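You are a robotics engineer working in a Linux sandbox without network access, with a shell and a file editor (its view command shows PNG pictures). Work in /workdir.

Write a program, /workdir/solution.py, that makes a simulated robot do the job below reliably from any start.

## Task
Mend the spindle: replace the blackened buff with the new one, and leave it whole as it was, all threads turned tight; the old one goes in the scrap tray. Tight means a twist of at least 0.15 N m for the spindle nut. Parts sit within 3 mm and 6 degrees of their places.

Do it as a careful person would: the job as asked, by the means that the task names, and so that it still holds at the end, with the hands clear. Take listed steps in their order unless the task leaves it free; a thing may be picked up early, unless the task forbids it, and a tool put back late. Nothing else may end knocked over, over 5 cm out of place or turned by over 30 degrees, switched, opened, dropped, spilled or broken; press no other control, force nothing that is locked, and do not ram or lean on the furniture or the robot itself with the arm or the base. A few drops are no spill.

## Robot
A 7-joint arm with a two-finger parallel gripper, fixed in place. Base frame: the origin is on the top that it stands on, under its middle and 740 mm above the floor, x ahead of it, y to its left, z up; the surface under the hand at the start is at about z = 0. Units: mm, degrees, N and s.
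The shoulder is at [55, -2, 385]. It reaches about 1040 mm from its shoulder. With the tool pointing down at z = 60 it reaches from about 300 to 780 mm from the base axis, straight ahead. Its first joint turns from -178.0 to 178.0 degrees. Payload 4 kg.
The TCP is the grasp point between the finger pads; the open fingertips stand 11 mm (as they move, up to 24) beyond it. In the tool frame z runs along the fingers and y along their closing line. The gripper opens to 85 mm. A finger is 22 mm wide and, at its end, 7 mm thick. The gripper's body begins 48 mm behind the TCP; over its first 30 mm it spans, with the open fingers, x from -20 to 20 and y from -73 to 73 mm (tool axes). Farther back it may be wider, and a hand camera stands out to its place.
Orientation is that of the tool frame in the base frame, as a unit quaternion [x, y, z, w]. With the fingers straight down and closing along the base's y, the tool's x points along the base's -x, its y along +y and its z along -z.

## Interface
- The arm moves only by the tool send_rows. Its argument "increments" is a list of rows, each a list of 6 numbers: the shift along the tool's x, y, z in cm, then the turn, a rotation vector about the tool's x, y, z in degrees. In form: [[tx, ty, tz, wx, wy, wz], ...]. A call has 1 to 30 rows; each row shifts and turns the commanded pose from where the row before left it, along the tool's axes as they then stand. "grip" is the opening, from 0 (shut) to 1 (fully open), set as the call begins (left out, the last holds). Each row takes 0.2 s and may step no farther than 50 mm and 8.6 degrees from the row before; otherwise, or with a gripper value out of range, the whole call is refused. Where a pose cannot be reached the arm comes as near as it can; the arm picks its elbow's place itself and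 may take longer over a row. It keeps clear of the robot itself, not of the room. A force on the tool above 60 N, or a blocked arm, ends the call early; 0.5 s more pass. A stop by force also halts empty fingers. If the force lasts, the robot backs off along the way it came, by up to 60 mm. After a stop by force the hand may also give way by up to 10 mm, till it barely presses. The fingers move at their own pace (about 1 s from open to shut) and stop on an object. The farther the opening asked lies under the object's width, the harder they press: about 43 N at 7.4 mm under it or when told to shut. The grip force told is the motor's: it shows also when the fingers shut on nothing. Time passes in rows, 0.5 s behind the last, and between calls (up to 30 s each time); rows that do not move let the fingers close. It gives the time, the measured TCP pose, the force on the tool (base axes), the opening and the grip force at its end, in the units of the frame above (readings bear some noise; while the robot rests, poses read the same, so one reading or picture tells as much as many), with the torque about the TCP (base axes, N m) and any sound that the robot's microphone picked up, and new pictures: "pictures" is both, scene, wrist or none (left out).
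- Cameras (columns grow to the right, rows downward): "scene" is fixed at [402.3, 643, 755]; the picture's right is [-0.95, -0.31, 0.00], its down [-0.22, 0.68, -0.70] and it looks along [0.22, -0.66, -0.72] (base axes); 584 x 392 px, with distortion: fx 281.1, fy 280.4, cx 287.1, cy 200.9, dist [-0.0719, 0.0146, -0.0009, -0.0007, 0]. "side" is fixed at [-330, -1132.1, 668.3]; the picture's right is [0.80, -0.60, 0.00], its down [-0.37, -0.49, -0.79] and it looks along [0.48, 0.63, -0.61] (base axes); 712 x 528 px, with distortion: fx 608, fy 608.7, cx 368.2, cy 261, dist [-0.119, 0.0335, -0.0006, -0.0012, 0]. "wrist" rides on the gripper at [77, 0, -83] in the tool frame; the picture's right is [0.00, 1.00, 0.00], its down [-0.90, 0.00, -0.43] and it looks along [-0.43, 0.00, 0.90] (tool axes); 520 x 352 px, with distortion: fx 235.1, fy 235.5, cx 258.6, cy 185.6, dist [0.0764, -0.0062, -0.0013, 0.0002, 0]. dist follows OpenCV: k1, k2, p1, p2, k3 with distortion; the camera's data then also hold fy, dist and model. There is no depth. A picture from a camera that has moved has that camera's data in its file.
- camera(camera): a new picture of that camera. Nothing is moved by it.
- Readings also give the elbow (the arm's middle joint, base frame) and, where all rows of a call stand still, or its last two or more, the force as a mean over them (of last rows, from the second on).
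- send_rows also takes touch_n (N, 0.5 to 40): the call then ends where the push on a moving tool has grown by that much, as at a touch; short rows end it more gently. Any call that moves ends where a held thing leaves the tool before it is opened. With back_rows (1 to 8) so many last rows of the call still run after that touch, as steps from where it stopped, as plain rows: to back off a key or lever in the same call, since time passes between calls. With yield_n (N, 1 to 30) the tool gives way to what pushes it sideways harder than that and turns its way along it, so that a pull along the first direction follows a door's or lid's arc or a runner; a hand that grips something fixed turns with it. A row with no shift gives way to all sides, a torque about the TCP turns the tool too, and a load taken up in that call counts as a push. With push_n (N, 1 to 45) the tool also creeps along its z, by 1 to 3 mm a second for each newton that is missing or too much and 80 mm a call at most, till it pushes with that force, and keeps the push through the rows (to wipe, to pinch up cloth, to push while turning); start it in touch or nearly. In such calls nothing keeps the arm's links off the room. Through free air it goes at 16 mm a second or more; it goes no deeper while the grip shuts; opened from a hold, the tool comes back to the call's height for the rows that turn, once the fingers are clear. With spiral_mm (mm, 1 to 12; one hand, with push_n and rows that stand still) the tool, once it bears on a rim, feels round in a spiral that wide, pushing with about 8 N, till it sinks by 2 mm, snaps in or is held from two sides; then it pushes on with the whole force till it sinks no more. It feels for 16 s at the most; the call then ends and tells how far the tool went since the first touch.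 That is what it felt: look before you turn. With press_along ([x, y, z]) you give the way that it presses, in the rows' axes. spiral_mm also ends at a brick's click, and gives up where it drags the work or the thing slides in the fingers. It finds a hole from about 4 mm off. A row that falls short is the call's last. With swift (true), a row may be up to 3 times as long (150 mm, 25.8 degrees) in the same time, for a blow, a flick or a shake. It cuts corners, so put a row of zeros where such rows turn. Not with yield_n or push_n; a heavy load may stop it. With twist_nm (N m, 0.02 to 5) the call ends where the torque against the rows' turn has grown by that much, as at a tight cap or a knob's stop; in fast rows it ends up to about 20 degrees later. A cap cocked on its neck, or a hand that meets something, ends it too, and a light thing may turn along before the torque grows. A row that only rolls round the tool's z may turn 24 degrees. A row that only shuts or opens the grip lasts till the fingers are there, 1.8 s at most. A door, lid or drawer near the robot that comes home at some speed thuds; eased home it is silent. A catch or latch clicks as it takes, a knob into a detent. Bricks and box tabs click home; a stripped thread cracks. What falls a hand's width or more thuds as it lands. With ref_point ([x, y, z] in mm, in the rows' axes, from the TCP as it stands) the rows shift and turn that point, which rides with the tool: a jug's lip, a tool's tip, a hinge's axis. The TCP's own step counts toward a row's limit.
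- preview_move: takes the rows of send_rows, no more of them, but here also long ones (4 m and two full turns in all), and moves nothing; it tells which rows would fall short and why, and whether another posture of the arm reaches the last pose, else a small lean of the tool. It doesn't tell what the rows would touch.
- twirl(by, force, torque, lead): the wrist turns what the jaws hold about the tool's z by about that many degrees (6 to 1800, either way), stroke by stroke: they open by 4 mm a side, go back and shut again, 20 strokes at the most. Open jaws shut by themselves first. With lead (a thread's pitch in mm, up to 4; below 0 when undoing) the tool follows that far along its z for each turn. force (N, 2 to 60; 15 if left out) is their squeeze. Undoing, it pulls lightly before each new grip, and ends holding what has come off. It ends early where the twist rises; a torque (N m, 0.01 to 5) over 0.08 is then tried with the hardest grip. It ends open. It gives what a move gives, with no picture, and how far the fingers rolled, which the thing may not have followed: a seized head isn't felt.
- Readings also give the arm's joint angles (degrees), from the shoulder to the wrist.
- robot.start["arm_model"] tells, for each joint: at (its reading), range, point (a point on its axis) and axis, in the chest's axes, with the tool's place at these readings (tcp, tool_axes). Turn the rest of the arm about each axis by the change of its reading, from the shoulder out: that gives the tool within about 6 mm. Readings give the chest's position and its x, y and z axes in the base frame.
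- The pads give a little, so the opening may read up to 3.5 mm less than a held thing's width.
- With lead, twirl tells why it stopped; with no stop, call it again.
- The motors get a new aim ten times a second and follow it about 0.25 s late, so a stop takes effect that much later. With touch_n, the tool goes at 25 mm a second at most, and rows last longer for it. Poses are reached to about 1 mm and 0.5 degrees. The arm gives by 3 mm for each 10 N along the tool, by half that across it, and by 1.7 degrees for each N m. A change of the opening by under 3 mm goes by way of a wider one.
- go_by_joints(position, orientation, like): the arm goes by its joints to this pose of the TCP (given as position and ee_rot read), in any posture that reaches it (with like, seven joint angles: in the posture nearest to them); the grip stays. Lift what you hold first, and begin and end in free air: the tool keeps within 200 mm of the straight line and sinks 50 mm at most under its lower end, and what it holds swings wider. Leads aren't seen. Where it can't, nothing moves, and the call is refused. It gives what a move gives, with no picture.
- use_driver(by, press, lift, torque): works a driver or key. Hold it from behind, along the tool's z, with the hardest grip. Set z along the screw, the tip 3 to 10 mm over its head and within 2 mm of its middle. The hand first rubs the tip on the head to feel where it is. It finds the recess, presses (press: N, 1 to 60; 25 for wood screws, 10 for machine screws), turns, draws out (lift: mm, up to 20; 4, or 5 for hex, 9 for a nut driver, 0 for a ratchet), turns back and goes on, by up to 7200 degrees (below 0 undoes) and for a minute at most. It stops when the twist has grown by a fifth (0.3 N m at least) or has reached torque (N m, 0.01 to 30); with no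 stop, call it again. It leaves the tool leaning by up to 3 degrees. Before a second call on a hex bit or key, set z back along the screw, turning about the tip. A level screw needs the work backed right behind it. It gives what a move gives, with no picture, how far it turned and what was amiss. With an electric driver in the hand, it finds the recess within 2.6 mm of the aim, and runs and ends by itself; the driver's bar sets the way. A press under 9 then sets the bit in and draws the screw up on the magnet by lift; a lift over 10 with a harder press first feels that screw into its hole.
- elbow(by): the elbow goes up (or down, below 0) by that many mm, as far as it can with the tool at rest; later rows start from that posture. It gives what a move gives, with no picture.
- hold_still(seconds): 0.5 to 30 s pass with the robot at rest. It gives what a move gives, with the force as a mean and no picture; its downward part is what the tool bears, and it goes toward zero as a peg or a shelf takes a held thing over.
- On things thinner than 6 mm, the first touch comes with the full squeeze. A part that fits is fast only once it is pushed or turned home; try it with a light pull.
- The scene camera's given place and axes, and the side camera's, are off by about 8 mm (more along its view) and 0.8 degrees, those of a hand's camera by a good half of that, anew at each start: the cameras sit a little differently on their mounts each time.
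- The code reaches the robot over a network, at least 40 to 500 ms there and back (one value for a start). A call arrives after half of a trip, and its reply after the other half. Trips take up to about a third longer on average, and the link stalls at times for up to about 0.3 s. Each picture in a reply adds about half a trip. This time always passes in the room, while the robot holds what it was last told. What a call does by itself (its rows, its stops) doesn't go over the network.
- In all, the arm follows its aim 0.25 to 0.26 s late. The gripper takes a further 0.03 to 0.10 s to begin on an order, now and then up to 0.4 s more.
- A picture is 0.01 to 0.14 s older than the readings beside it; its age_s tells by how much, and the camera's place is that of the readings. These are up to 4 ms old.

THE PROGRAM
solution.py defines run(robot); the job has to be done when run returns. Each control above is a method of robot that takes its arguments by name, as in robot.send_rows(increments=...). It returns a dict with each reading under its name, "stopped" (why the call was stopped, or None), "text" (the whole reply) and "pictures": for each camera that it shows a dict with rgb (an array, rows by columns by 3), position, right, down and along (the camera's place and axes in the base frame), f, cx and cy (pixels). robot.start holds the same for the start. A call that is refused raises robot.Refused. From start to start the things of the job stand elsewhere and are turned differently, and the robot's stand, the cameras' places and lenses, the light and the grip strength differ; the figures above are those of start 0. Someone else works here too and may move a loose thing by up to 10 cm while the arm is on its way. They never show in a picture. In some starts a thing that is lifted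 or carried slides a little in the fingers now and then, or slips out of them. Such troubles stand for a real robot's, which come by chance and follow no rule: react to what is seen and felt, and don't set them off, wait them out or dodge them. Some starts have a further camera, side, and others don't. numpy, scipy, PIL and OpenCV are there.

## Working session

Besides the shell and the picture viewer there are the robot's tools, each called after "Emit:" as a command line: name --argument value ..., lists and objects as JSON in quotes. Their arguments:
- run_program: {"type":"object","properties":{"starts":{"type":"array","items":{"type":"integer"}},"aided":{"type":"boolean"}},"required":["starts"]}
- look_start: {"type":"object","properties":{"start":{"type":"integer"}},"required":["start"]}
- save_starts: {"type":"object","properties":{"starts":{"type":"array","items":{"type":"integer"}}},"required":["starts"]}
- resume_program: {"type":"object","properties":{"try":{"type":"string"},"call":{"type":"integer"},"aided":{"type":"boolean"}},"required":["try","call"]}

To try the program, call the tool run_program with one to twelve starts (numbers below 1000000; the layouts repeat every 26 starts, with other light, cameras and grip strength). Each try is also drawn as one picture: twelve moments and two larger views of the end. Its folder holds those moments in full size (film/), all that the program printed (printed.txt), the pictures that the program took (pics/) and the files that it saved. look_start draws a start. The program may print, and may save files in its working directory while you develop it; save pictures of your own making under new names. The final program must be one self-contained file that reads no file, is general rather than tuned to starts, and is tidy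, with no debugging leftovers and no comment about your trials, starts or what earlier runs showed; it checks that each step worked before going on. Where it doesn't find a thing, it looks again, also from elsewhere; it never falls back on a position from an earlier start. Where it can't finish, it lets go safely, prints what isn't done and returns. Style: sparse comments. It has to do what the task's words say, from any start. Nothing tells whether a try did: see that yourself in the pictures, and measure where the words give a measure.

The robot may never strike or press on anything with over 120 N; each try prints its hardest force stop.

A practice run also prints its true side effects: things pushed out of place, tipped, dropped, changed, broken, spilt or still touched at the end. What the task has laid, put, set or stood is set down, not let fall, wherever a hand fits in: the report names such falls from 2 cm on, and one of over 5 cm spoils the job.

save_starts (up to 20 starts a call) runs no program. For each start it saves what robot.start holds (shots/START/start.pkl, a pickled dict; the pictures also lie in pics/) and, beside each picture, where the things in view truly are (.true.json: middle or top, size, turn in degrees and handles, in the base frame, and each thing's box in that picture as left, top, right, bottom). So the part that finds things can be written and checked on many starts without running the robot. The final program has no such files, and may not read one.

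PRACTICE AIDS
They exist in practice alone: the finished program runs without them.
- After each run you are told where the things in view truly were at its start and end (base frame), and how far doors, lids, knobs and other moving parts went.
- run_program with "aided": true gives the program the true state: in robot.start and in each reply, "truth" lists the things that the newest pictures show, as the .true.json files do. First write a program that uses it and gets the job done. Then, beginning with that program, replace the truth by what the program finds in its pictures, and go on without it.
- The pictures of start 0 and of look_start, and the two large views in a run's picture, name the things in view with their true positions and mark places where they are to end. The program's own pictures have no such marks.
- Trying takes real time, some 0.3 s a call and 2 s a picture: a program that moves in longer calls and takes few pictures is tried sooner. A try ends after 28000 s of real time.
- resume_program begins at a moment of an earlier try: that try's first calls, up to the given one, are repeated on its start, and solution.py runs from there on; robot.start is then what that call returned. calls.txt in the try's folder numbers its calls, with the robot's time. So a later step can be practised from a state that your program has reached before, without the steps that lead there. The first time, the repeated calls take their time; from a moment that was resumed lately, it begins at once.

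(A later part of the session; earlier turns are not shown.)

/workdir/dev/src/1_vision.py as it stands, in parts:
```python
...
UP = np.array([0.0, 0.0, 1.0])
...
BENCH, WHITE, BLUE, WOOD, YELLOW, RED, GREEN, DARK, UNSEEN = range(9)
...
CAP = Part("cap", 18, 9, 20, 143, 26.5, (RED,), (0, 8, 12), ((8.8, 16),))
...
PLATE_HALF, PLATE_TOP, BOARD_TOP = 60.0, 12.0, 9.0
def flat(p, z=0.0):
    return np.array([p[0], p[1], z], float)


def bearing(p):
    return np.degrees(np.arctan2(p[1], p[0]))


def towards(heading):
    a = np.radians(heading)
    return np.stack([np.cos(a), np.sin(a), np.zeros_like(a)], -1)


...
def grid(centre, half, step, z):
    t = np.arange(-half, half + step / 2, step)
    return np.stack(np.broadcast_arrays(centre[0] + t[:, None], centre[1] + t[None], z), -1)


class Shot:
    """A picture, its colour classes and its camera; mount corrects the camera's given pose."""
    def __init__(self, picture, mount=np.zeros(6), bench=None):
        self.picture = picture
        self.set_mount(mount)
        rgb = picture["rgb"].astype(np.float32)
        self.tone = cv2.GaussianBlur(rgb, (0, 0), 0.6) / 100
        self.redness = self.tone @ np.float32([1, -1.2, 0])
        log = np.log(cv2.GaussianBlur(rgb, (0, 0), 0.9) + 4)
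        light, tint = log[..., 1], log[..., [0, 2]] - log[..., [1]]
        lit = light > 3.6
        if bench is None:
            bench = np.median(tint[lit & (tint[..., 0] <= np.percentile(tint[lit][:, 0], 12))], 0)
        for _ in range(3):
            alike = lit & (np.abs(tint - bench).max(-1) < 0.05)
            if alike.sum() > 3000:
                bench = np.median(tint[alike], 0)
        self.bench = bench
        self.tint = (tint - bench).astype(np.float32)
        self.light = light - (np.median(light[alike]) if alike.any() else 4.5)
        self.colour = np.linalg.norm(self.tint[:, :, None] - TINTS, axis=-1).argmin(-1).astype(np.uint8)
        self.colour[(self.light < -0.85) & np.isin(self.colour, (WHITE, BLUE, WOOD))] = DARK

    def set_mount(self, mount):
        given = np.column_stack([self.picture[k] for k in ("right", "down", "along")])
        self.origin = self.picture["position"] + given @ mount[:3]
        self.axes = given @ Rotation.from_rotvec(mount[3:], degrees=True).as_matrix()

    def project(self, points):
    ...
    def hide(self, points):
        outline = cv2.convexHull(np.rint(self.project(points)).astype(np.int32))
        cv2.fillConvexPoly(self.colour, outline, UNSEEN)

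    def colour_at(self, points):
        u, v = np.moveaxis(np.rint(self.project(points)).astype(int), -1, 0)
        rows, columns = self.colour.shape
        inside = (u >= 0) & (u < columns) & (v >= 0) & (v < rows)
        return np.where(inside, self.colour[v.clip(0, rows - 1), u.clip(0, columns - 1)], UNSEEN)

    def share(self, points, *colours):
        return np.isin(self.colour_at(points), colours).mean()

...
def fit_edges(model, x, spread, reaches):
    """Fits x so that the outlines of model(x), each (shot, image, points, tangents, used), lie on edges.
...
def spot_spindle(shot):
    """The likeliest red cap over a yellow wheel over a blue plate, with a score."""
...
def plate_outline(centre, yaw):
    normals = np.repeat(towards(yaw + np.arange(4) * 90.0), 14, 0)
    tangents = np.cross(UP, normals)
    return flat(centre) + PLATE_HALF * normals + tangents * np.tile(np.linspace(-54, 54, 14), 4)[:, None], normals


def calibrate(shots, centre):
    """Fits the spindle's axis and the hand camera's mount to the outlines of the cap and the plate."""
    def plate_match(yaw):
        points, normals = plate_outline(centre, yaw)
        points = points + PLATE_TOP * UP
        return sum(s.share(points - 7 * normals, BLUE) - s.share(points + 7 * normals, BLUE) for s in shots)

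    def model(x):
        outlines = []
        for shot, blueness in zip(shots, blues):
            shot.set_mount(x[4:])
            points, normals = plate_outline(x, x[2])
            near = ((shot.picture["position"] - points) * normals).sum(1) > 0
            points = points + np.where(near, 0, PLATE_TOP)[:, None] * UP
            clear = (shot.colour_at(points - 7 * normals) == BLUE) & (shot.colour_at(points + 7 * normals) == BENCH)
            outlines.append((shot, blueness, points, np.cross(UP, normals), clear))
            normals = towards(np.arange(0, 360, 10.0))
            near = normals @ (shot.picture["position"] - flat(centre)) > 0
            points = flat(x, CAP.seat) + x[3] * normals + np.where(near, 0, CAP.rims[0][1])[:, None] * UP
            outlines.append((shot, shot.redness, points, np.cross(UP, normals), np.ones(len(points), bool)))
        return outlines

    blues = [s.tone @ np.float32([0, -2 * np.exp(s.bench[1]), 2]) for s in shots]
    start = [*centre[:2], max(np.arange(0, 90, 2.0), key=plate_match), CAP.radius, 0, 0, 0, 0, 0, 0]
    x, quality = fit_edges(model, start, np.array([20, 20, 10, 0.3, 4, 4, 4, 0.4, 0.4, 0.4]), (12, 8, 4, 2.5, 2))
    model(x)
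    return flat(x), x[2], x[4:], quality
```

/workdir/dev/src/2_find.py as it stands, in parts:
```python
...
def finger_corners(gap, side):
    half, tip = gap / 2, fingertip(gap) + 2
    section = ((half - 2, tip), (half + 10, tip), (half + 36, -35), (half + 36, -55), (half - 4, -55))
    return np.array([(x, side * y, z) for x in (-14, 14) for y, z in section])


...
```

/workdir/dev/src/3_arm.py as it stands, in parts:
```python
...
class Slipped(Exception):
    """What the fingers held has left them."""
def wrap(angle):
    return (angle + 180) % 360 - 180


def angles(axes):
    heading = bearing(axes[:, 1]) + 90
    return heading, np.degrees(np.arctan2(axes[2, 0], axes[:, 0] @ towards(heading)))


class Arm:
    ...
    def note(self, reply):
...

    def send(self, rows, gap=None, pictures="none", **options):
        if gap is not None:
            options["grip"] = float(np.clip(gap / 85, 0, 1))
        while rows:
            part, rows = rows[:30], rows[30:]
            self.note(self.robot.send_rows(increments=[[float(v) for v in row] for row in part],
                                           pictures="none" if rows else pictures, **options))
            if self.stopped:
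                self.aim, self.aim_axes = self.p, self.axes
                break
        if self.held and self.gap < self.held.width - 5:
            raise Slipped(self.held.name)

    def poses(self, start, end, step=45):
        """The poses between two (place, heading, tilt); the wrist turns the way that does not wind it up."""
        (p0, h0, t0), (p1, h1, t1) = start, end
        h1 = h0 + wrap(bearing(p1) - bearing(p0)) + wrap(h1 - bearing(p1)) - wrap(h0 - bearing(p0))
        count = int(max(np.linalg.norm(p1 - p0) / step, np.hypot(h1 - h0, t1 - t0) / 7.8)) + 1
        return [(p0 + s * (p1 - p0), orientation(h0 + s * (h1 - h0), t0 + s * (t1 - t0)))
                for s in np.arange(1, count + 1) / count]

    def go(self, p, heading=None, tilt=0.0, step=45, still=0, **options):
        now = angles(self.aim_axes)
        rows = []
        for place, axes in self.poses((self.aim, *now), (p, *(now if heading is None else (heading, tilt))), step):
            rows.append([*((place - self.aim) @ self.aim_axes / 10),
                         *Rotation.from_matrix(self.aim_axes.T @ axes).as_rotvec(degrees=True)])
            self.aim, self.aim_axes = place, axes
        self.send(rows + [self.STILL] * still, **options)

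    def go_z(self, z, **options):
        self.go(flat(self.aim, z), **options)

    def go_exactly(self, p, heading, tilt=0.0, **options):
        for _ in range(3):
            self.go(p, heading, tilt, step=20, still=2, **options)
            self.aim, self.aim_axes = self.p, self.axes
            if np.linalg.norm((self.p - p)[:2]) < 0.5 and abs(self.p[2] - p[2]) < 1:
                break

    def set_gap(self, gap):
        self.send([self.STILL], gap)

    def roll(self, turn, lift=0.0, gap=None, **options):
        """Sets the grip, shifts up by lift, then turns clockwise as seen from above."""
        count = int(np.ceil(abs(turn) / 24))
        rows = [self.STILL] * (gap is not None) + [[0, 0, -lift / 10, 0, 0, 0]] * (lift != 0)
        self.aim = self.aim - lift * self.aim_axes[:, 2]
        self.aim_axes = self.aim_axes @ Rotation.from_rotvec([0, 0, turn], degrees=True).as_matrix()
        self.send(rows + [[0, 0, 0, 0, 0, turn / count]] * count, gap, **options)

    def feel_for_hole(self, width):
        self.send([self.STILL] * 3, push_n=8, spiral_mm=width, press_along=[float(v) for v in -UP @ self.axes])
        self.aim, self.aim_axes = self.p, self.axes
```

```bash
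cd /workdir; cut -c1-210 runs/011_start24/log.txt | tail -90; python3 - <<'E'
import json
for s in (0,4,13,24):
    import glob
    f=glob.glob(f'shots/{s}/pics/*scene*.true.json')[0]
    d=json.load(open(f))
    d=d if isinstance(d,list) else d.get('things',d)
    for t in d:
        print(s,{k:v for k,v in t.items() if k!='box'})
    break
E
```

```text
182 389.5 put_on/slide_on/travel/go 5  [343.3 515.8 205.2] h56 t1 F [0.5 0.5 0.4] Mz -0.03 g 23.5 q [  50  138  -70 -158]   
      TRUE clamp flange [343.0, 515.0, 181.0] 0
183 390.7 put_on/slide_on/go_exactly/go 3  [343.9 515.1 193.6] h56 t1 F [ 0.1  0.1 -0.7] Mz 0.0 g 23.5 q [  49  138  -69 -157]   
      TRUE clamp flange [344.0, 515.0, 170.0] 0
184 391.9 put_on/slide_on/go_exactly/go 3  [344.5 516.9 193.6] h56 t1 F [ 0.1  0.  -0.3] Mz 0.03 g 23.5 q [  49  138  -69 -157]   
      TRUE clamp flange [344.0, 517.0, 170.0] 0
185 393.1 put_on/slide_on/go_exactly/go 3  [344.1 515.6 194.5] h56 t0 F [ 0.3 -0.2 -0.3] Mz 0.02 g 23.5 q [  49  138  -70 -157]   
      TRUE clamp flange [344.0, 515.0, 171.0] 0
186 396.8 put_on/slide_on/go_z/go 14 {'touch_n': 5} [344.3 516.9 143.9] h56 t-0 F [ 0.1 -0.1  1.2] Mz 0.02 g 23.5 q [  48  135  -65 -156] row 14: the force on the tool changed by as much as was asked; t  
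      TRUE clamp flange [344.0, 516.0, 120.0] 1
187 397.8 put_on/let_go/set_gap 1 {'grip': 33} [344.6 515.9 144. ] h56 t-0 F [-0.2 -0.4  0.1] Mz 0.01 g 33.1 q [  48  135  -65 -156]   
188 399.2 put_on/go_z/go 4  [344.5 516.1 204.8] h56 t-0 F [-0.1  0.3  0.2] Mz -0.04 g 33.1 q [  50  138  -71 -158]   
189 400.7 fetch/locate/look/travel/go 3 {'grip': 70} [441.4 598.3 204.8] h54 t0 F [ 0.1 -0.2 -0.3] Mz -0.03 g 70.5 q [  49  134  -92 -174]   
190 402.3 fetch/locate/look/travel/go 5 {'grip': 70} [441.3 598.5 109.7] h54 t0 F [ 0.3  0.4 -0.8] Mz 0.0 g 70.5 q [  49  132  -81 -170]   
      TRUE wheel spacer [344.0, 517.0, 89.0] 0
    # find_part (nut) -> ([440.59 601.19   0.  ] [0. 0. 1.])
191 404.0 fetch/pick/travel/go 1 {'grip': 42} [441.  600.   89.9] h54 t0 F [-0.9  0.2 -0.4] Mz 0.0 g 42.4 q [  49  131  -80 -171]   
      TRUE wheel spacer [344.0, 517.0, 59.0] 0
      TRUE wheel spacer [344.0, 517.0, 89.0] 0
192 404.8 fetch/pick/travel/go 1 {'grip': 42} [442.8 601.3  55.4] h54 t0 F [-0.1  0.8  1. ] Mz 0.01 g 42.4 q [  49  130  -77 -171]   
      TRUE wheel spacer [344.0, 517.0, 59.0] 0
      TRUE wheel spacer [344.0, 517.0, 89.0] 0
193 406.0 fetch/pick/go_exactly/go 3  [442.  599.8  49.6] h54 t0 F [ 0.1 -0.  -0.2] Mz 0.0 g 42.4 q [  47  132  -76 -171]   
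      TRUE wheel spacer [344.0, 517.0, 59.0] 0
      TRUE wheel spacer [344.0, 517.0, 89.0] 0
194 407.2 fetch/pick/go_exactly/go 3  [439.9 601.2  49.8] h54 t-0 F [-0.2 -0.2  0.3] Mz 0.04 g 42.4 q [  47  132  -77 -172]   
      TRUE wheel spacer [344.0, 517.0, 59.0] 0
      TRUE wheel spacer [344.0, 517.0, 89.0] 0
195 408.4 fetch/pick/go_exactly/go 3  [439.9 601.1  49.9] h54 t0 F [-0.3  0.3  0. ] Mz 0.0 g 42.4 q [  47  132  -76 -170]   
      TRUE wheel spacer [344.0, 517.0, 59.0] 0
      TRUE wheel spacer [344.0, 517.0, 89.0] 0
196 410.1 fetch/pick/go 5 {'touch_n': 4} [441.1 601.9  24.8] h54 t0 F [ 0.3 -0.1 -0.2] Mz -0.01 g 42.4 q [  47  131  -75 -171]   
      TRUE wheel spacer [344.0, 517.0, 59.0] 0
      TRUE wheel spacer [344.0, 517.0, 89.0] 0
197 411.3 fetch/pick/close_on/set_gap 1 {'grip': 17} [440.8 602.3  25.4] h54 t-0 F [-0.2 -0.1  0.4] Mz 0.0 g 28.3 q [  47  131  -76 -172]   
      TRUE wheel spacer [344.0, 517.0, 59.0] 0
      TRUE wheel spacer [344.0, 517.0, 89.0] 0
198 412.7 fetch/pick/go_z/go 4  [441.8 602.8  90. ] h54 t0 F [-0.9  0.9 -0.3] Mz -0.04 g 28.3 q [  48  132  -80 -171]   
      TRUE wheel spacer [344.0, 517.0, 59.0] 0
      TRUE wheel spacer [344.0, 517.0, 89.0] 0
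      TRUE spindle nut [441.0, 601.0, 72.0] 1
    # pick (nut) -> True
199 413.9 put_on/slide_on/travel/go 3  [441.2 602.2 205.3] h54 t0 F [ 0.3  0.7 -1. ] Mz 0.0 g 28.3 q [  51  132  -93 -175]   
      TRUE wheel spacer [344.0, 517.0, 59.0] 0
      TRUE wheel spacer [344.0, 517.0, 89.0] 0
      TRUE spindle nut [440.0, 601.0, 187.0] 1
200 415.6 put_on/slide_on/travel/go 3  [346.1 519.  204.7] h56 t-0 F [0.3 0.5 0.4] Mz 0.03 g 28.3 q [  52  136  -73 -157]   
      TRUE wheel spacer [344.0, 517.0, 59.0] 0
      TRUE wheel spacer [344.0, 517.0, 89.0] 0
      TRUE spindle nut [345.0, 517.0, 187.0] 1
201 416.8 put_on/slide_on/go_exactly/go 3  [345.3 518.6 188.4] h56 t-0 F [ 0.1  0.3 -0.7] Mz 0.01 g 28.3 q [  52  136  -71 -157]   
      TRUE wheel spacer [344.0, 517.0, 59.0] 0
      TRUE wheel spacer [344.0, 517.0, 89.0] 0
      TRUE spindle nut [344.0, 517.0, 171.0] 1
202 418.0 put_on/slide_on/go_exactly/go 3  [345.1 517.4 190.3] h56 t0 F [-0.1 -0.2 -0.7] Mz -0.02 g 28.3 q [  52  136  -71 -156]   
      TRUE wheel spacer [344.0, 517.0, 59.0] 0
      TRUE wheel spacer [344.0, 517.0, 89.0] 0
203 420.8 put_on/slide_on/go_z/go 9 {'touch_n': 5} [345.1 517.9 159.5] h56 t0 F [-0.2  1.3 -0.2] Mz -0.01 g 28.3 q [  51  134  -67 -155] row 9: the force on the tool changed by as much as was asked; th  
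      TRUE wheel spacer [344.0, 517.0, 59.0] 0
      TRUE wheel spacer [344.0, 517.0, 89.0] 0
      TRUE spindle nut [344.0, 516.0, 142.0] 0
204 421.8 put_on/let_go/set_gap 1 {'grip': 36} [345.1 517.9 159.4] h56 t0 F [ 0.1 -0.1  0. ] Mz -0.01 g 35.7 q [  51  134  -67 -155]   
      TRUE wheel spacer [344.0, 517.0, 59.0] 0
      TRUE wheel spacer [344.0, 517.0, 89.0] 0
Traceback (most recent call last):
  File "solution.py", line 990, in run
    try: _run(_Spy(robot))
         ~~~~^^^^^^^^^^^^^
  File "solution.py", line 922, in run
    step()
    ~~~~^^
  File "solution.py", line 904, in <lambda>
    yield f"put the {part.name} on", lambda part=part: self.carry(part, self.put_on)
                                                       ~~~~~~~~~~^^^^^^^^^^^^^^^^^^^
  File "solution.py", line 892, in carry
    return deliver(part)
  File "solution.py", line 824, in put_on
    self.screw_on()
    ~~~~~~~~~~~~~^^
  File "solution.py", line 832, in screw_on
    self.rewind(first, z)
    ~~~~~~~~~~~^^^^^^^^^^
  File "solution.py", line 845, in rewind
    arm.roll(turn or 0.1, lift=z - arm.aim[2], gap=NUT.width + 9)
    ~~~~~~~~^^^^^^^^^^^^^^^^^^^^^^^^^^^^^^^^^^^^^^^^^^^^^^^^^^^^^
  File "solution.py", line 459, in roll
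    rows = [self.STILL] * (gap is not None) + [[0, 0, -lift / 10, 0, 0, 0]] * (lift != 0)
                                              ~~~~~~~~~~~~~~~~~~~~~~~~~~~~~~^~~~~~~~~~~~~
TypeError: can't multiply sequence by non-int of type 'numpy.bool'

0 {'name': 'spindle stand', 'centre': [130.0, -566.0, 77.0], 'size': [120.0, 120.0, 155.0], 'yaw': -116.0, 'tilt': 0, 'foot_top_z': [0.0, 155.0]}
0 {'name': 'green abrasive wheel', 'centre': [130.0, -566.0, 46.0], 'size': [52.0, 52.0, 12.0], 'yaw': -116.0, 'tilt': 0, 'foot_top_z': [40.0, 52.0]}
0 {'name': 'buff', 'centre': [104.0, -414.0, 15.0], 'size': [52.0, 52.0, 16.0], 'yaw': 135.0, 'tilt': 18, 'foot_top_z': [-3.0, 33.0]}
0 {'name': 'stitched cotton wheel', 'centre': [130.0, -566.0, 105.0], 'size': [52.0, 52.0, 18.0], 'yaw': -116.0, 'tilt': 0, 'foot_top_z': [96.0, 114.0]}
0 {'name': 'clamp flange', 'centre': [130.0, -566.0, 120.0], 'size': [39.0, 39.0, 12.0], 'yaw': -116.0, 'tilt': 0, 'foot_top_z': [114.0, 126.0]}
0 {'name': 'spindle nut', 'centre': [130.0, -566.0, 134.0], 'size': [27.0, 27.0, 15.0], 'yaw': -116.0, 'tilt': 0, 'foot_top_z': [127.0, 142.0]}
0 {'name': 'tip cap', 'centre': [130.0, -566.0, 153.0], 'size': [18.0, 18.0, 20.0], 'yaw': -116.0, 'tilt': 0, 'foot_top_z': [143.0, 163.0]}
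0 {'name': 'blackened buff', 'centre': [130.0, -566.0, 74.0], 'size': [52.0, 52.0, 16.0], 'yaw': -116.0, 'tilt': 0, 'foot_top_z': [66.0, 82.0]}
0 {'name': 'worn tray', 'top': [43.0, -777.0, 4.0], 'size': [124.0, 124.0], 'yaw': -102.0}
0 {'name': 'spindle leaflet', 'centre': [367.0, -573.0, 133.0], 'size': [420.0, 193.0, 265.0], 'yaw': -91.0, 'tilt': 0, 'foot_top_z': [0.0, 265.0]}
0 {'name': 'spares board', 'centre': [79.0, -294.0, 9.0], 'size': [230.0, 230.0, 17.0], 'yaw': -72.0, 'tilt': 0, 'foot_top_z': [0.0, 17.0]}
```

```bash
cd /workdir; grep -rhoE "row [0-9]+: [^\"]{0,260}" runs/00*/printed.txt runs/00*/log.txt runs/*/calls.txt 2>/dev/null | sed -E 's/row [0-9]+/row N/; s/[0-9.]+/#/g' | cut -c1-260 | sort | uniq -c | sort -rn | head -20; head -5 runs/011_start0/calls.txt; python3 - <<'E'
import json,glob,collections
c=collections.Counter()
for s in range(26):
    names={}
    for f in glob.glob(f'/workdir/shots/{s}/pics/*.true.json'):
        d=json.load(open(f))
        d=d if isinstance(d,list) else d.get('things',d)
        for t in d:
            names[t['name']]=t
    print(s, names.get('blackened buff',{}).get('centre'), names.get('buff',{}).get('centre'), names.get('buff',{}).get('tilt'), len(names))
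    c.update(names.keys())
print(c)
E
```

```text
     14 row N: the force on the tool changed by as much as was aske 
      4 row N: it sank and bears again, or is held from two sides; the commanded pose is now the measured one
      3 row N: the force on the tool changed by as much as was ask 
      2 row N: the force on the tool changed by as much as was asked; the commanded pose now lies on the row's line, as far along as the tool got {'stopped in row #': 
      2 row N: joint # at its end (# is at the shoulder); short by # mm and # degrees)', 
      2 row N: it sank and bears again, or is held from two sides;  {'the tool went since the first touch': [#, -#, -#]}
      1 row N: the torque grew by the amount asked; the commanded  
      1 row N: it sank and bears again, or is held from two sides;  {'the tool went since the first touch': [-#, #, -#]}
      1 row N: it sank and bears again, or is held from two sides;  {'the tool went since the first touch': [#, #, -#], 'heard': 'snap'}
1 4.3 s send_rows
2 6.2 s send_rows
3 7.8 s send_rows
4 11.6 s send_rows
5 15.1 s send_rows
0 [130.0, -566.0, 74.0] [104.0, -414.0, 15.0] 18 11
1 [394.0, 492.0, 74.0] [305.0, 360.0, 17.0] 0 11
2 [394.0, 508.0, 74.0] [297.0, 382.0, 8.0] 0 11
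3 [74.0, -569.0, 74.0] [197.0, -434.0, 8.0] 0 9
4 [105.0, -666.0, 74.0] [214.0, -423.0, 8.0] 0 11
5 [74.0, -584.0, 74.0] [144.0, -398.0, 17.0] 0 12
6 [82.0, -562.0, 74.0] [115.0, -292.0, 17.0] 0 11
7 [410.0, 491.0, 74.0] [245.0, 270.0, 17.0] 0 10
8 [67.0, -581.0, 74.0] [214.0, -591.0, 8.0] 0 10
9 [137.0, -609.0, 74.0] [172.0, -427.0, 17.0] 0 10
10 [390.0, 531.0, 74.0] [307.0, 327.0, 17.0] 0 9
11 [55.0, -597.0, 74.0] [207.0, -311.0, 13.0] 13 10
12 [21.0, -544.0, 74.0] [184.0, -465.0, 8.0] 0 9
13 [-2.0, -508.0, 74.0] [77.0, -277.0, 17.0] 0 10
14 [3.0, -660.0, 74.0] [86.0, -538.0, 8.0] 0 10
15 [157.0, -553.0, 74.0] [93.0, -305.0, 17.0] 0 10
16 [430.0, 466.0, 74.0] [378.0, 337.0, 8.0] 0 11
17 [-13.0, -628.0, 74.0] [-21.0, -497.0, 8.0] 0 10
18 [390.0, 499.0, 74.0] [217.0, 363.0, 17.0] 0 12
19 [449.0, 461.0, 74.0] [216.0, 365.0, 17.0] 0 10
20 [27.0, -568.0, 74.0] [149.0, -525.0, 8.0] 0 11
21 [398.0, 505.0, 74.0] [241.0, 471.0, 8.0] 0 10
22 [81.0, -555.0, 74.0] [208.0, -471.0, 8.0] 0 11
23 [158.0, -598.0, 74.0] [179.0, -406.0, 17.0] 0 11
24 [344.0, 517.0, 74.0] [407.0, 412.0, 8.0] 0 11
25 [161.0, -547.0, 74.0] [204.0, -425.0, 8.0] 0 11
Counter({'spindle stand': 26, 'green abrasive wheel': 26, 'buff': 26, 'stitched cotton wheel': 26, 'clamp flange': 26, 'spindle nut': 26, 'tip cap': 26, 'blackened buff': 26, 'worn tray': 26, 'spares board': 19, 'spindle leaflet': 17, 'scrap tray': 1, 'polishing cloth': 1})
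```

```bash
cd /workdir; cat dev/mont.py; cat dev/t_h.py | head -40; python3 - <<'E'
import pickle,glob
for f in sorted(glob.glob('runs/011_start*/w*.pkl')):
    import sys
    try: d=pickle.load(open(f,'rb'))
    except Exception as e: print(f,e); continue
    if d['held']: print(f[5:],d['held'],d['p'].round(0),d['who'][-3:], [x.round(1) for x in d['grasp']])
E
```

```text
import sys,pickle
from PIL import Image
import numpy as np
# usage: mont.py out cols scale files...   (file may carry :l,t,r,b)
out,cols,sc=sys.argv[1],int(sys.argv[2]),float(sys.argv[3]); ims=[]
for f in sys.argv[4:]:
    f,*c=f.split(':')
    im=Image.fromarray(pickle.load(open(f,'rb'))['rgb']) if f.endswith('pkl') else Image.open(f).convert('RGB')
    if c: im=im.crop(tuple(map(int,c[0].split(','))))
    ims.append(im.resize((int(im.width*sc),int(im.height*sc)),Image.LANCZOS))
W=max(i.width for i in ims);H=max(i.height for i in ims)
M=Image.new('RGB',(W*cols,H*((len(ims)+cols-1)//cols)))
for k,i in enumerate(ims): M.paste(i,(k%cols*W,k//cols*H))
M.save(out)
import sys,pickle,glob,json,time,numpy as np
exec(open('/workdir/dev/src/1_vision.py').read()+open('/workdir/dev/src/2_find.py').read())
COL=np.array([(60,140,60),(255,255,255),(80,80,255),(200,150,100),(255,220,0),(255,0,0),(0,255,0),(0,0,0),(255,0,255)],np.uint8)
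ims=[]
for f in ('010_start8/v0','010_start24/v2','010_start1/v3','007_start0/p_clamp flange','007_start0/p_wheel spacer','007_start0/h_stitched cotton wheel'):
    p=pickle.load(open(f'/workdir/runs/{f}.pkl','rb')); sh=Shot(p)
    for side in (-1,1): sh.hide(p['p']+finger_corners(p['gap'],side)@p['R'].T)
    ims.append((COL[sh.colour]*.6+p['rgb']*.4).astype(np.uint8))
cv2.imwrite('/tmp/b.png',np.vstack([np.hstack(ims[i:i+3]) for i in (0,3)])[...,::-1])
011_start0/w014.pkl cap [ 157. -699.  207.] ['travel', 'look', 'park'] [array([ 0.3,  0. , 26.3]), array([ 0.,  0., -1.])]
011_start0/w053.pkl nut [  18. -643.  207.] ['travel', 'look', 'park'] [array([-0.2, -0. , 26.4]), array([ 0.,  0., -1.])]
011_start0/w067.pkl flange [ 186. -442.  206.] ['travel', 'look', 'park'] [array([ 0.4,  0. , 30.4]), array([-0.,  0., -1.])]
011_start0/w080.pkl cotton wheel [ -58. -616.  205.] ['travel', 'look', 'park'] [array([-1.8, -0. , 24.2]), array([-0.,  0., -1.])]
011_start0/w094.pkl spacer [  46. -477.  207.] ['travel', 'look', 'park'] [array([-0.7, -0. , 26.7]), array([ 0.,  0., -1.])]
011_start0/w110.pkl blackened buff [  35. -627.  232.] ['travel', 'look', 'scrap'] [array([-12.7,  -0. ,  22.7]), array([ 0.6, -0. , -0.8])]
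011_start0/w128.pkl new buff [  -1. -536.  204.] ['look', 'park', 'fetch'] [array([ 0.2,  0. , 23.5]), array([ 0.3,  0. , -1. ])]
011_start0/w129.pkl new buff [ -56. -462.  205.] ['look', 'park', 'fetch'] [array([ 0.2,  0. , 23.5]), array([ 0.3,  0. , -1. ])]
011_start0/w130.pkl new buff [  77. -665.  204.] ['look', 'park', 'fetch'] [array([ 0.2,  0. , 23.5]), array([ 0.3,  0. , -1. ])]
011_start0/w131.pkl new buff [ -69. -689.  203.] ['look', 'park', 'fetch'] [array([ 0.2,  0. , 23.5]), array([ 0.3,  0. , -1. ])]
011_start0/w132.pkl new buff [ -69. -387.  205.] ['look', 'park', 'fetch'] [array([ 0.2,  0. , 23.5]), array([ 0.3,  0. , -1. ])]
011_start0/w133.pkl new buff [ 266. -289.  205.] ['look', 'park', 'fetch'] [array([ 0.2,  0. , 23.5]), array([ 0.3,  0. , -1. ])]
011_start13/w012.pkl cap [ 131. -478.  204.] ['travel', 'look', 'park'] [array([ 0.2, -0. , 25.8]), array([ 0.,  0., -1.])]
011_start13/w054.pkl nut [ 129. -552.  206.] ['travel', 'look', 'park'] [array([ 0.3, -0. , 26.4]), array([-0.,  0., -1.])]
011_start13/w068.pkl flange [  87. -612.  203.] ['travel', 'look', 'park'] [array([-0.7, -0. , 29.4]), array([ 0.,  0., -1.])]
011_start13/w082.pkl cotton wheel [-103. -425.  205.] ['travel', 'look', 'park'] [array([ 0.9,  0. , 24.5]), array([ 0.,  0., -1.])]
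011_start13/w096.pkl spacer [  98. -428.  205.] ['travel', 'look', 'park'] [array([-1.1, -0. , 25.2]), array([ 0., -0., -1.])]
011_start13/w113.pkl blackened buff [  60. -598.  232.] ['travel', 'look', 'scrap'] [array([-13.2,   0. ,  22.1]), array([ 0.6, -0. , -0.8])]
011_start24/w014.pkl cap [337. 381. 204.] ['travel', 'look', 'park'] [array([-0.3,  0. , 26.2]), array([ 0.,  0., -1.])]
011_start24/w052.pkl nut [440. 600. 206.] ['travel', 'look', 'park'] [array([-0.1,  0. , 26.8]), array([-0., -0., -1.])]
011_start24/w065.pkl flange [492. 388. 206.] ['travel', 'look', 'park'] [array([ 0.2, -0. , 29.5]), array([-0.,  0., -1.])]
011_start24/w077.pkl cotton wheel [446. 324. 205.] ['travel', 'look', 'park'] [array([-0.1, -0. , 24.3]), array([-0., -0., -1.])]
011_start24/w091.pkl spacer [261. 429. 206.] ['travel', 'look', 'park'] [array([-0.2,  0. , 26. ]), array([-0., -0., -1.])]
011_start24/w108.pkl blackened buff [467. 463. 229.] ['travel', 'look', 'scrap'] [array([-12.2,   0. ,  21.5]), array([ 0.6,  0. , -0.8])]
011_start4/w014.pkl cap [ 134. -535.  205.] ['travel', 'look', 'park'] [array([ 0.4, -0. , 26.5]), array([ 0., -0., -1.])]
011_start4/w056.pkl nut [  -6. -591.  206.] ['travel', 'look', 'park'] [array([ 0.1, -0. , 25.5]), array([ 0.,  0., -1.])]
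011_start4/w070.pkl flange [  62. -540.  205.] ['travel', 'look', 'park'] [array([ 0.1,  0. , 30.7]), array([-0., -0., -1.])]
011_start4/w083.pkl cotton wheel [ 205. -559.  204.] ['travel', 'look', 'park'] [array([-1.1, -0. , 24.1]), array([ 0.,  0., -1.])]
011_start4/w097.pkl spacer [  -6. -527.  204.] ['travel', 'look', 'park'] [array([-0.7,  0. , 26. ]), array([-0.,  0., -1.])]
```

```bash
cd /workdir/runs/011_start0; python3 ../../dev/mont.py /tmp/a.png 4 2 w014.pkl:170,130,350,300 w053.pkl:170,130,350,300 w067.pkl:170,130,350,300 w080.pkl:170,130,350,300 w094.pkl:170,130,350,300 w110.pkl:170,130,350,300 w128.pkl:170,130,350,300 ../011_start13/w113.pkl:170,130,350,300
```

```text
(no output)
```

View /tmp/a.png

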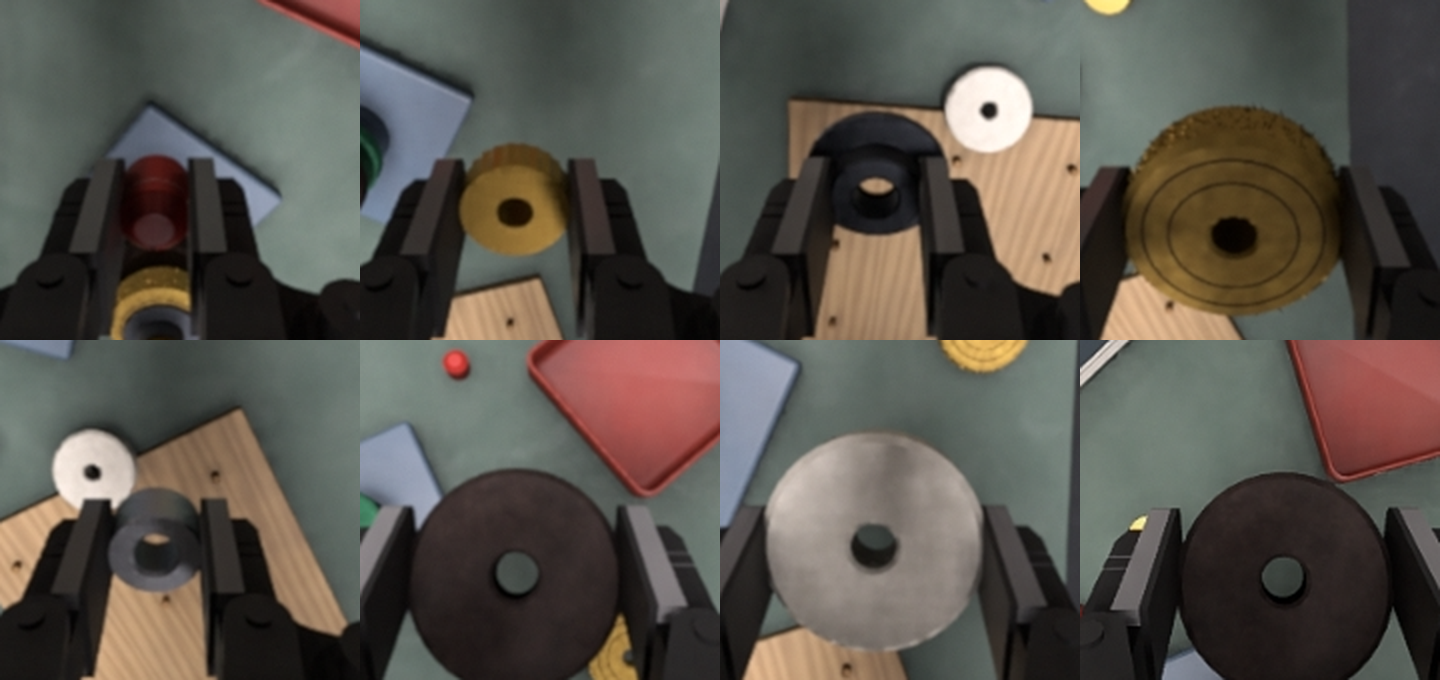

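```bash
cd /workdir/dev; cp -r src /tmp/src_v1; python3 - <<'E'
import re
p='src/3_arm.py'; s=open(p).read()
a=s.index('    def send(self'); b=s.index('    def poses(self')
s=s[:a]+'''    def send(self, rows, gap=None, pictures="none", **options):
        if gap is not None:
            options["grip"] = float(np.clip(gap / 85, 0, 1))
        while rows:
            part, rows = np.array(rows[:30], float), rows[30:]
            self.note(self.robot.send_rows(increments=part.tolist(), pictures="none" if rows else pictures, **options))
            start = self.aim
            for row in part:
                self.aim = self.aim + self.aim_axes @ row[:3] * 10
                self.aim_axes = self.aim_axes @ Rotation.from_rotvec(row[3:], degrees=True).as_matrix()
            if self.stopped:
                way = self.aim - start
                if "row's line" in self.stopped and way.any() and not np.round(part[:, 3:], 1).any():
                    self.aim = start + way * ((self.p - start) @ way) / (way @ way)
                else:
                    self.adopt_pose()
                break
        if self.held and (self.gap < self.held.width - 5 or "left the tool" in (self.stopped or "")):
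            raise Slipped(self.held.name)

    def adopt_pose(self):
        self.aim, self.aim_axes = self.p, self.axes

'''+s[b:]
a=s.index('    def go(self')
s=s[:a]+'''    def go(self, p, heading=None, tilt=0.0, step=45, still=0, **options):
        here, here_axes = self.aim, self.aim_axes
        if heading is None:
            count = int(np.linalg.norm(p - here) / step) + 1
            rows = [[*((p - here) @ here_axes / 10 / count), 0, 0, 0]] * count
        else:
            rows = []
            for place, axes in self.poses((here, *angles(here_axes)), (p, heading, tilt), step):
                rows.append([*((place - here) @ here_axes / 10),
                             *Rotation.from_matrix(here_axes.T @ axes).as_rotvec(degrees=True)])
                here, here_axes = place, axes
        self.send(rows + [self.STILL] * still, **options)

    def go_z(self, z, **options):
        self.go(flat(self.aim, z), **options)

    def go_exactly(self, p, heading, tilt=0.0, **options):
        for _ in range(3):
            self.go(p, heading, tilt, step=20, still=2, **options)
            miss, turn = self.p - self.aim, Rotation.from_matrix(self.aim_axes.T @ self.axes).as_rotvec()
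            if np.linalg.norm(miss * [1, 1, 0.6]) < 0.9 and np.linalg.norm(turn) < np.radians(0.8):
                break
            self.aim = self.aim + 0.7 * miss
            self.aim_axes = self.aim_axes @ Rotation.from_rotvec(0.7 * turn).as_matrix()

    def set_gap(self, gap, **options):
        self.send([self.STILL], gap, **options)

    def roll(self, turn, lift=0.0, rise=0.0, gap=None, **options):
        """Sets the grip, shifts up by lift, then turns clockwise as seen from above while going up by rise."""
        count = int(abs(turn) / 8.2) + 1
        rows = [self.STILL] * (gap is not None) + [[0, 0, -lift / 10, 0, 0, 0]]
        self.send(rows + [[0, 0, -rise / 10 / count, 0, 0, turn / count]] * count, gap, **options)

    def feel_for_hole(self, width):
        self.send([self.STILL] * 3, push_n=8, spiral_mm=width, press_along=(-UP @ self.axes).tolist())
        self.adopt_pose()

    def tidy_posture(self):
        """Brings the elbow back up and undoes a flipped wrist; call it in free air."""
        q = self.reply["joint angles"]
        if q[5] < 0 or abs(q[4]) > 100:
            self.go_z(max(self.aim[2], 330))
            self.note(self.robot.go_by_joints(position=self.p.tolist(), orientation=list(self.reply["ee_rot"]),
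                                              like=[float(bearing(self.p)), 40, 0, 67, 0, 73, 0]))
            self.adopt_pose()
        elif abs(q[2] + 0.23 * wrap(angles(self.axes)[0] - bearing(self.p))) > 30:
            self.note(self.robot.elbow(by=200))
            self.adopt_pose()
'''
open(p,'w').write(s)

p='src/1_vision.py'; s=open(p).read()
a=s.index('def calibrate(')
s=s[:a]+'''def plate_match(shot, centre, yaw, margin=7):
    points, normals = plate_outline(centre, yaw)
    points = points + PLATE_TOP * UP
    return shot.share(points - margin * normals, BLUE) - shot.share(points + margin * normals, BLUE)


def plate_edges(shot, centre, yaw):
    points, normals = plate_outline(centre, yaw)
    near = ((shot.picture["position"] - points) * normals).sum(1) > 0
    points = points + np.where(near, 0, PLATE_TOP)[:, None] * UP
    clear = (shot.colour_at(points - 7 * normals) == BLUE) & (shot.colour_at(points + 7 * normals) == BENCH)
    return shot, shot.blueness, points, np.cross(UP, normals), clear


def fit_plate(shot, centre, yaw, reach):
    """The stand's middle and yaw within reach of centre, or None if too little of its plate shows."""
    for step, half, turns in ((8, reach, (-24, -12, 0, 12, 24)), (3, 6, (-6, -3, 0, 3, 6)))[reach < 8:]:
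        centre, yaw = max(((p, yaw + turn) for p in grid(centre, half, step, 0.0).reshape(-1, 3) for turn in turns),
                          key=lambda g: sum(plate_match(shot, *g, margin) for margin in (step, 2 * step)))
    x, quality = fit_edges(lambda x: [plate_edges(shot, x, x[2])], [*centre[:2], yaw], np.array([10, 10, 5]), (5, 3, 2))
    sides = plate_edges(shot, x, x[2])[4].reshape(2, 2, -1).sum((0, 2))
    return (flat(x), x[2]) if quality > 0.7 and sides.min() >= 5 and sides.sum() >= 16 else None


def calibrate(shots, centre):
    """Fits the spindle's axis and the hand camera's mount to the outlines of the cap and the plate."""
    def model(x):
        outlines = []
        for shot in shots:
            shot.set_mount(x[4:])
            normals = towards(np.arange(0, 360, 10.0))
            near = normals @ (shot.picture["position"] - flat(centre)) > 0
            points = flat(x, CAP.seat) + x[3] * normals + np.where(near, 0, CAP.rims[0][1])[:, None] * UP
            outlines += [plate_edges(shot, x, x[2]),
                         (shot, shot.redness, points, np.cross(UP, normals), np.ones(len(points), bool))]
        return outlines

    yaw = max(np.arange(0, 90, 2.0), key=lambda yaw: sum(plate_match(shot, centre, yaw) for shot in shots))
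    x, quality = fit_edges(model, [*centre[:2], yaw, CAP.radius, 0, 0, 0, 0, 0, 0],
                           np.array([20, 20, 10, 0.3, 4, 4, 4, 0.4, 0.4, 0.4]), (12, 8, 4, 2.5, 2))
    model(x)
    return flat(x), x[2], x[4:], quality
'''
s=s.replace('''        self.bench = bench
''','''        self.bench = bench
        self.blueness = self.tone @ np.float32([0, -2 * np.exp(bench[1]), 2])
''')
open(p,'w').write(s)
E
cat > t_plate.py <<'E'
import sys,pickle,glob,time,numpy as np
exec(open('/workdir/dev/src/1_vision.py').read()+open('/workdir/dev/src/2_find.py').read())
np.set_printoptions(precision=2,suppress=True)
for f in sorted(glob.glob(sys.argv[1])):
    d=pickle.load(open(f,'rb'))
    if d['bench'] is None or 'spindle stand' not in d['truth']: continue
    sh=Shot(d,d['mount'],d['bench'])
    for side in (-1,1): sh.hide(d['p']+finger_corners(d['gap'],side)@d['R'].T)
    t=d['truth']['spindle stand']; c=flat(t['centre'])
    t0=time.time(); r=fit_plate(sh,c+[2,-3,0],t['yaw']+2,0); t1=time.time(); r2=fit_plate(sh,c+[50,-63,0],t['yaw']+12,104); t2=time.time()
    print(f[-22:],d['held'],(d['p']-c).round(0),r and (r[0]-d['spindle'])[:2],r2 and (r2[0]-d['spindle'])[:2],(c-d['spindle'])[:2],round(t1-t0,2),round(t2-t1,2))
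E
python3 t_plate.py '/workdir/runs/011_start24/w*.pkl';python3 t_plate.py '/workdir/runs/011_start13/w*.pkl'
```

```text
s/011_start24/w014.pkl cap [  -7. -136.  204.] [-1.14  2.19] [-1.21  2.27] [-0.38  0.53] 0.13 2.34
s/011_start24/w052.pkl nut [ 96.  84. 206.] [-4.18 -5.31] [-4.16 -5.58] [-0.38 -0.47] 0.13 2.4
s/011_start24/w065.pkl flange [ 148. -128.  206.] [-5.97  4.02] [-6.1   4.03] [-0.38 -0.47] 0.13 2.67
s/011_start24/w077.pkl cotton wheel [ 102. -192.  205.] [-4.46  4.88] [-5.65  6.18] [-0.38 -0.47] 0.2 3.01
s/011_start24/w091.pkl spacer [-83. -87. 206.] [2.23 0.54] [2.08 0.64] [-0.38 -0.47] 0.14 3.03
s/011_start24/w108.pkl blackened buff [123. -53. 229.] [-0.49  0.37] [-0.58  0.44] [-0.38 -0.47] 0.12 2.54
s/011_start24/w114.pkl None [  64. -103.  111.] [-3.46  3.63] None [-0.38 -0.47] 0.13 2.52
s/011_start24/w135.pkl None [-81. -90. 110.] [1.49 0.27] [1.42 0.32] [-0.38 -0.47] 0.13 2.65
s/011_start24/w152.pkl None [ 100. -192.  110.] None None [-0.38 -0.47] 0.13 2.81
s/011_start24/w172.pkl None [ 149. -128.  110.] None None [-0.38 -0.47] 0.13 2.8
s/011_start24/w190.pkl None [ 97.  82. 110.] [-2.78 -3.16] [-2.77 -3.16] [-0.38 -0.47] 0.12 2.62
s/011_start13/w012.pkl cap [133.  30. 204.] [-4.96  1.24] [-5.   1.2] [-0.65 -0.74] 0.13 2.62
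s/011_start13/w054.pkl nut [131. -46. 206.] [-6.45  4.77] [-6.56  4.82] [-0.65  1.26] 0.11 2.37
s/011_start13/w068.pkl flange [  89. -106.  203.] [-3.86  6.76] [-4.12  6.92] [-0.65  1.26] 0.13 2.78
s/011_start13/w082.pkl cotton wheel [-101.   81.  205.] [2.94 0.78] [2.91 0.75] [-0.65  1.26] 0.14 3.1
s/011_start13/w096.pkl spacer [100.  78. 205.] [-1.85  1.51] [-1.87  1.55] [-0.65  1.26] 0.15 2.9
s/011_start13/w113.pkl blackened buff [ 62. -92. 232.] None None [-0.65  1.26] 0.13 2.73
s/011_start13/w121.pkl None [ 80. 230. 112.] None None [-0.65  1.26] 0.17 2.8
s/011_start13/w143.pkl None [102.  79. 109.] [-3.42  2.05] [-3.31  1.98] [-0.65  1.26] 0.15 2.9
s/011_start13/w161.pkl None [-104.   77.  108.] [3.92 0.61] [3.94 0.53] [-0.65  1.26] 0.15 2.89
s/011_start13/w183.pkl None [  87. -105.  109.] None [-1.86  4.75] [-0.65  1.26] 0.13 2.8
s/011_start13/w201.pkl None [127. -46. 110.] None None [-0.65  1.26] 0.14 2.84
```

```bash
cd /workdir/dev; cat > /tmp/ov.py <<'E'
import sys,pickle,glob,time,numpy as np
exec(open('/workdir/dev/src/1_vision.py').read()+open('/workdir/dev/src/2_find.py').read())
ims=[]
for f in ('011_start24/w052','011_start24/w065','011_start13/w054','011_start24/w114'):
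    d=pickle.load(open(f'/workdir/runs/{f}.pkl','rb'))
    sh=Shot(d,d['mount'],d['bench'])
    t=d['truth']['spindle stand']; c=flat(t['centre'])
    S=4
    im=cv2.resize(d['rgb'],None,fx=S,fy=S,interpolation=cv2.INTER_CUBIC)
    pts,n=plate_outline(c,t['yaw'])
    for z,col in ((0,(255,0,0)),(12,(0,255,0))):
        for u,v in sh.project(pts+z*UP): cv2.circle(im,(int(u*S+1.5),int(v*S+1.5)),2,col,-1)
    u,v=sh.project(c+6*UP)*S
    im=np.pad(im,((400,400),(400,400),(0,0)))
    ims.append(im[int(v)+100:int(v)+700,int(u)+100:int(u)+700]); print(d['mount'].round(2))
cv2.imwrite('/tmp/a.png',np.vstack([np.hstack(ims[:2]),np.hstack(ims[2:])])[...,::-1])
E
python3 /tmp/ov.py
```

```text
[-0.21 -2.84  3.76 -0.28  0.19 -0.05]
[-0.21 -2.84  3.76 -0.28  0.19 -0.05]
[-5.91  2.36  1.35  0.14 -0.27  0.21]
[-0.21 -2.84  3.76 -0.28  0.19 -0.05]
```

View /tmp/a.png

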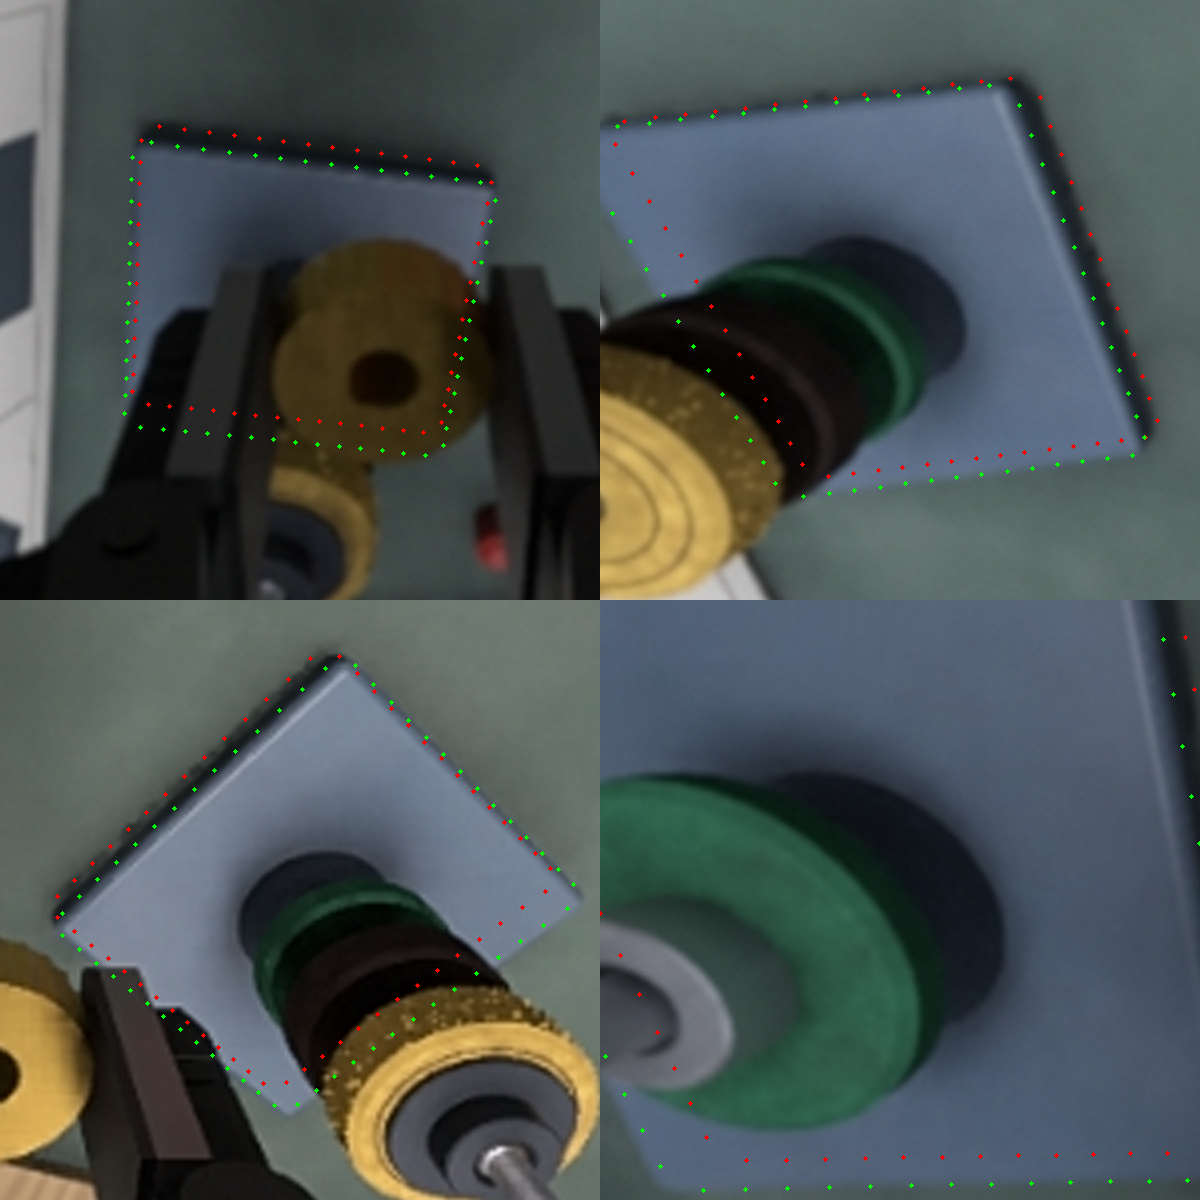

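```bash
cd /workdir/dev; cat t_cal.py; cat > /tmp/tv.py <<'E'
import sys,pickle,glob,time,numpy as np
exec(open('/workdir/dev/src/1_vision.py').read()+open('/workdir/dev/src/2_find.py').read())
np.set_printoptions(precision=2,suppress=True)
V=sys.argv[1]
def plate_edges(shot, centre, yaw):
    points, normals = plate_outline(centre, yaw)
    out = ((shot.picture["position"] - points) * normals).sum(1)
    near = out > 0
    use = np.ones(len(points),bool)
    if V=='a': points = points + np.where(near, 0, PLATE_TOP)[:, None] * UP
    if V=='b': points = points + PLATE_TOP*UP - 2*near[:,None]*normals
    if V=='c': points = points + PLATE_TOP*UP; use = ~near
    if V=='d': points = points + PLATE_TOP*UP - np.clip(out/40+1,0,2)[:,None]*normals
    if V=='e': points = points + PLATE_TOP*UP; use = out<-25
    clear = (shot.colour_at(points - 7 * normals) == BLUE) & (shot.colour_at(points + 7 * normals) == BENCH)
    return shot, shot.blueness, points, np.cross(UP, normals), clear&use
E=[];Q=[]
for dd in sorted(glob.glob('/workdir/runs/010_*')):
    ps=[pickle.load(open(f'{dd}/v{i}.pkl','rb')) for i in range(5)]
    shots=[Shot(p) for p in ps]
    for s,p in zip(shots,ps):
        for side in (-1,1): s.hide(p['p']+finger_corners(p['gap'],side)@p['R'].T)
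    T=ps[3]['truth']; T=T if isinstance(T,dict) else {t['name']:t for t in T}
    c=flat(T['spindle stand']['centre'])
    ax,yaw,m,q=calibrate(shots,spot_spindle(shots[3])[1])
    r=fit_plate(shots[3],ax,yaw,0)
    E.append(np.r_[(ax-c)[:2],(r[0]-ax)[:2] if r else [9,9]]);Q.append(q)
E=np.array(E);print(V,'axis rms',np.sqrt((E[:,:2]**2).sum(1).mean()).round(2),'max',np.hypot(*E[:,:2].T).max().round(2),'refit',np.hypot(*E[:,2:].T),'q',np.round(np.mean(Q),2))
E
for v in a b c d e; do python3 /tmp/tv.py $v & done; wait; nproc
```

```text
import sys,pickle,glob,json,time,numpy as np
exec(open('/workdir/dev/src/1_vision.py').read())
np.set_printoptions(precision=2,suppress=True,linewidth=170)
if 'start' in sys.argv:
  for n in range(26):
    s=pickle.load(open(f'/workdir/shots/{n}/start.pkl','rb')); T={t['name']:t for t in json.load(open(f'/workdir/shots/{n}/pics/000_side.true.json'))['things']}
    S=flat(T['spindle stand']['centre']); out=[]
    for cam,p in s['pictures'].items():
        sh=Shot(p); sc,P=spot_spindle(sh); out.append(f"{cam} {sc:.2f} {-1 if P is None else np.linalg.norm(P-S):5.0f} {sh.bench}")
    print(n,' | '.join(out))
if 'cal' in sys.argv:
  for d in sorted(glob.glob('/workdir/runs/010*')):
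    P=[pickle.load(open(f'{d}/v{i}.pkl','rb')) for i in range(5)]; t=P[0]['truth']['spindle stand']; S=flat(t['centre'])
    t0=time.time(); shots=[Shot(p) for p in P]; sp=[spot_spindle(s) for s in shots]
    c=np.mean([sp[3][1],sp[4][1]],0)
    C,yaw,m,q=calibrate(shots,c)
    print(d[-7:],np.array([s[0] for s in sp]),(c-S)[:2],'->',(C-S)[:2],f"{(yaw-t['yaw']+45)%90-45:.1f}",m,f'{q:.2f} {time.time()-t0:.1f}s')
e axis rms 0.78 max 1.18 refit [12.73 12.73 12.73 12.73 12.73 12.73 12.73 12.73 12.73 12.73 12.73 12.73] q 0.98
c axis rms 0.79 max 1.21 refit [12.73  0.17 12.73 12.73 12.73 12.73 12.73 12.73 12.73 12.73 12.73 12.73] q 0.98
a axis rms 0.8 max 1.27 refit [0.52 0.36 0.4  0.13 0.47 0.88 0.58 0.42 0.78 0.55 0.25 0.7 ] q 0.96
d axis rms 0.79 max 1.21 refit [0.21 0.31 0.26 0.9  0.85 0.44 0.5  0.33 0.44 0.78 0.51 0.7 ] q 0.93
b axis rms 0.79 max 1.17 refit [1.57 0.08 1.24 1.85 1.56 1.23 1.3  1.27 1.16 1.51 1.43 1.53] q 0.88
2
```

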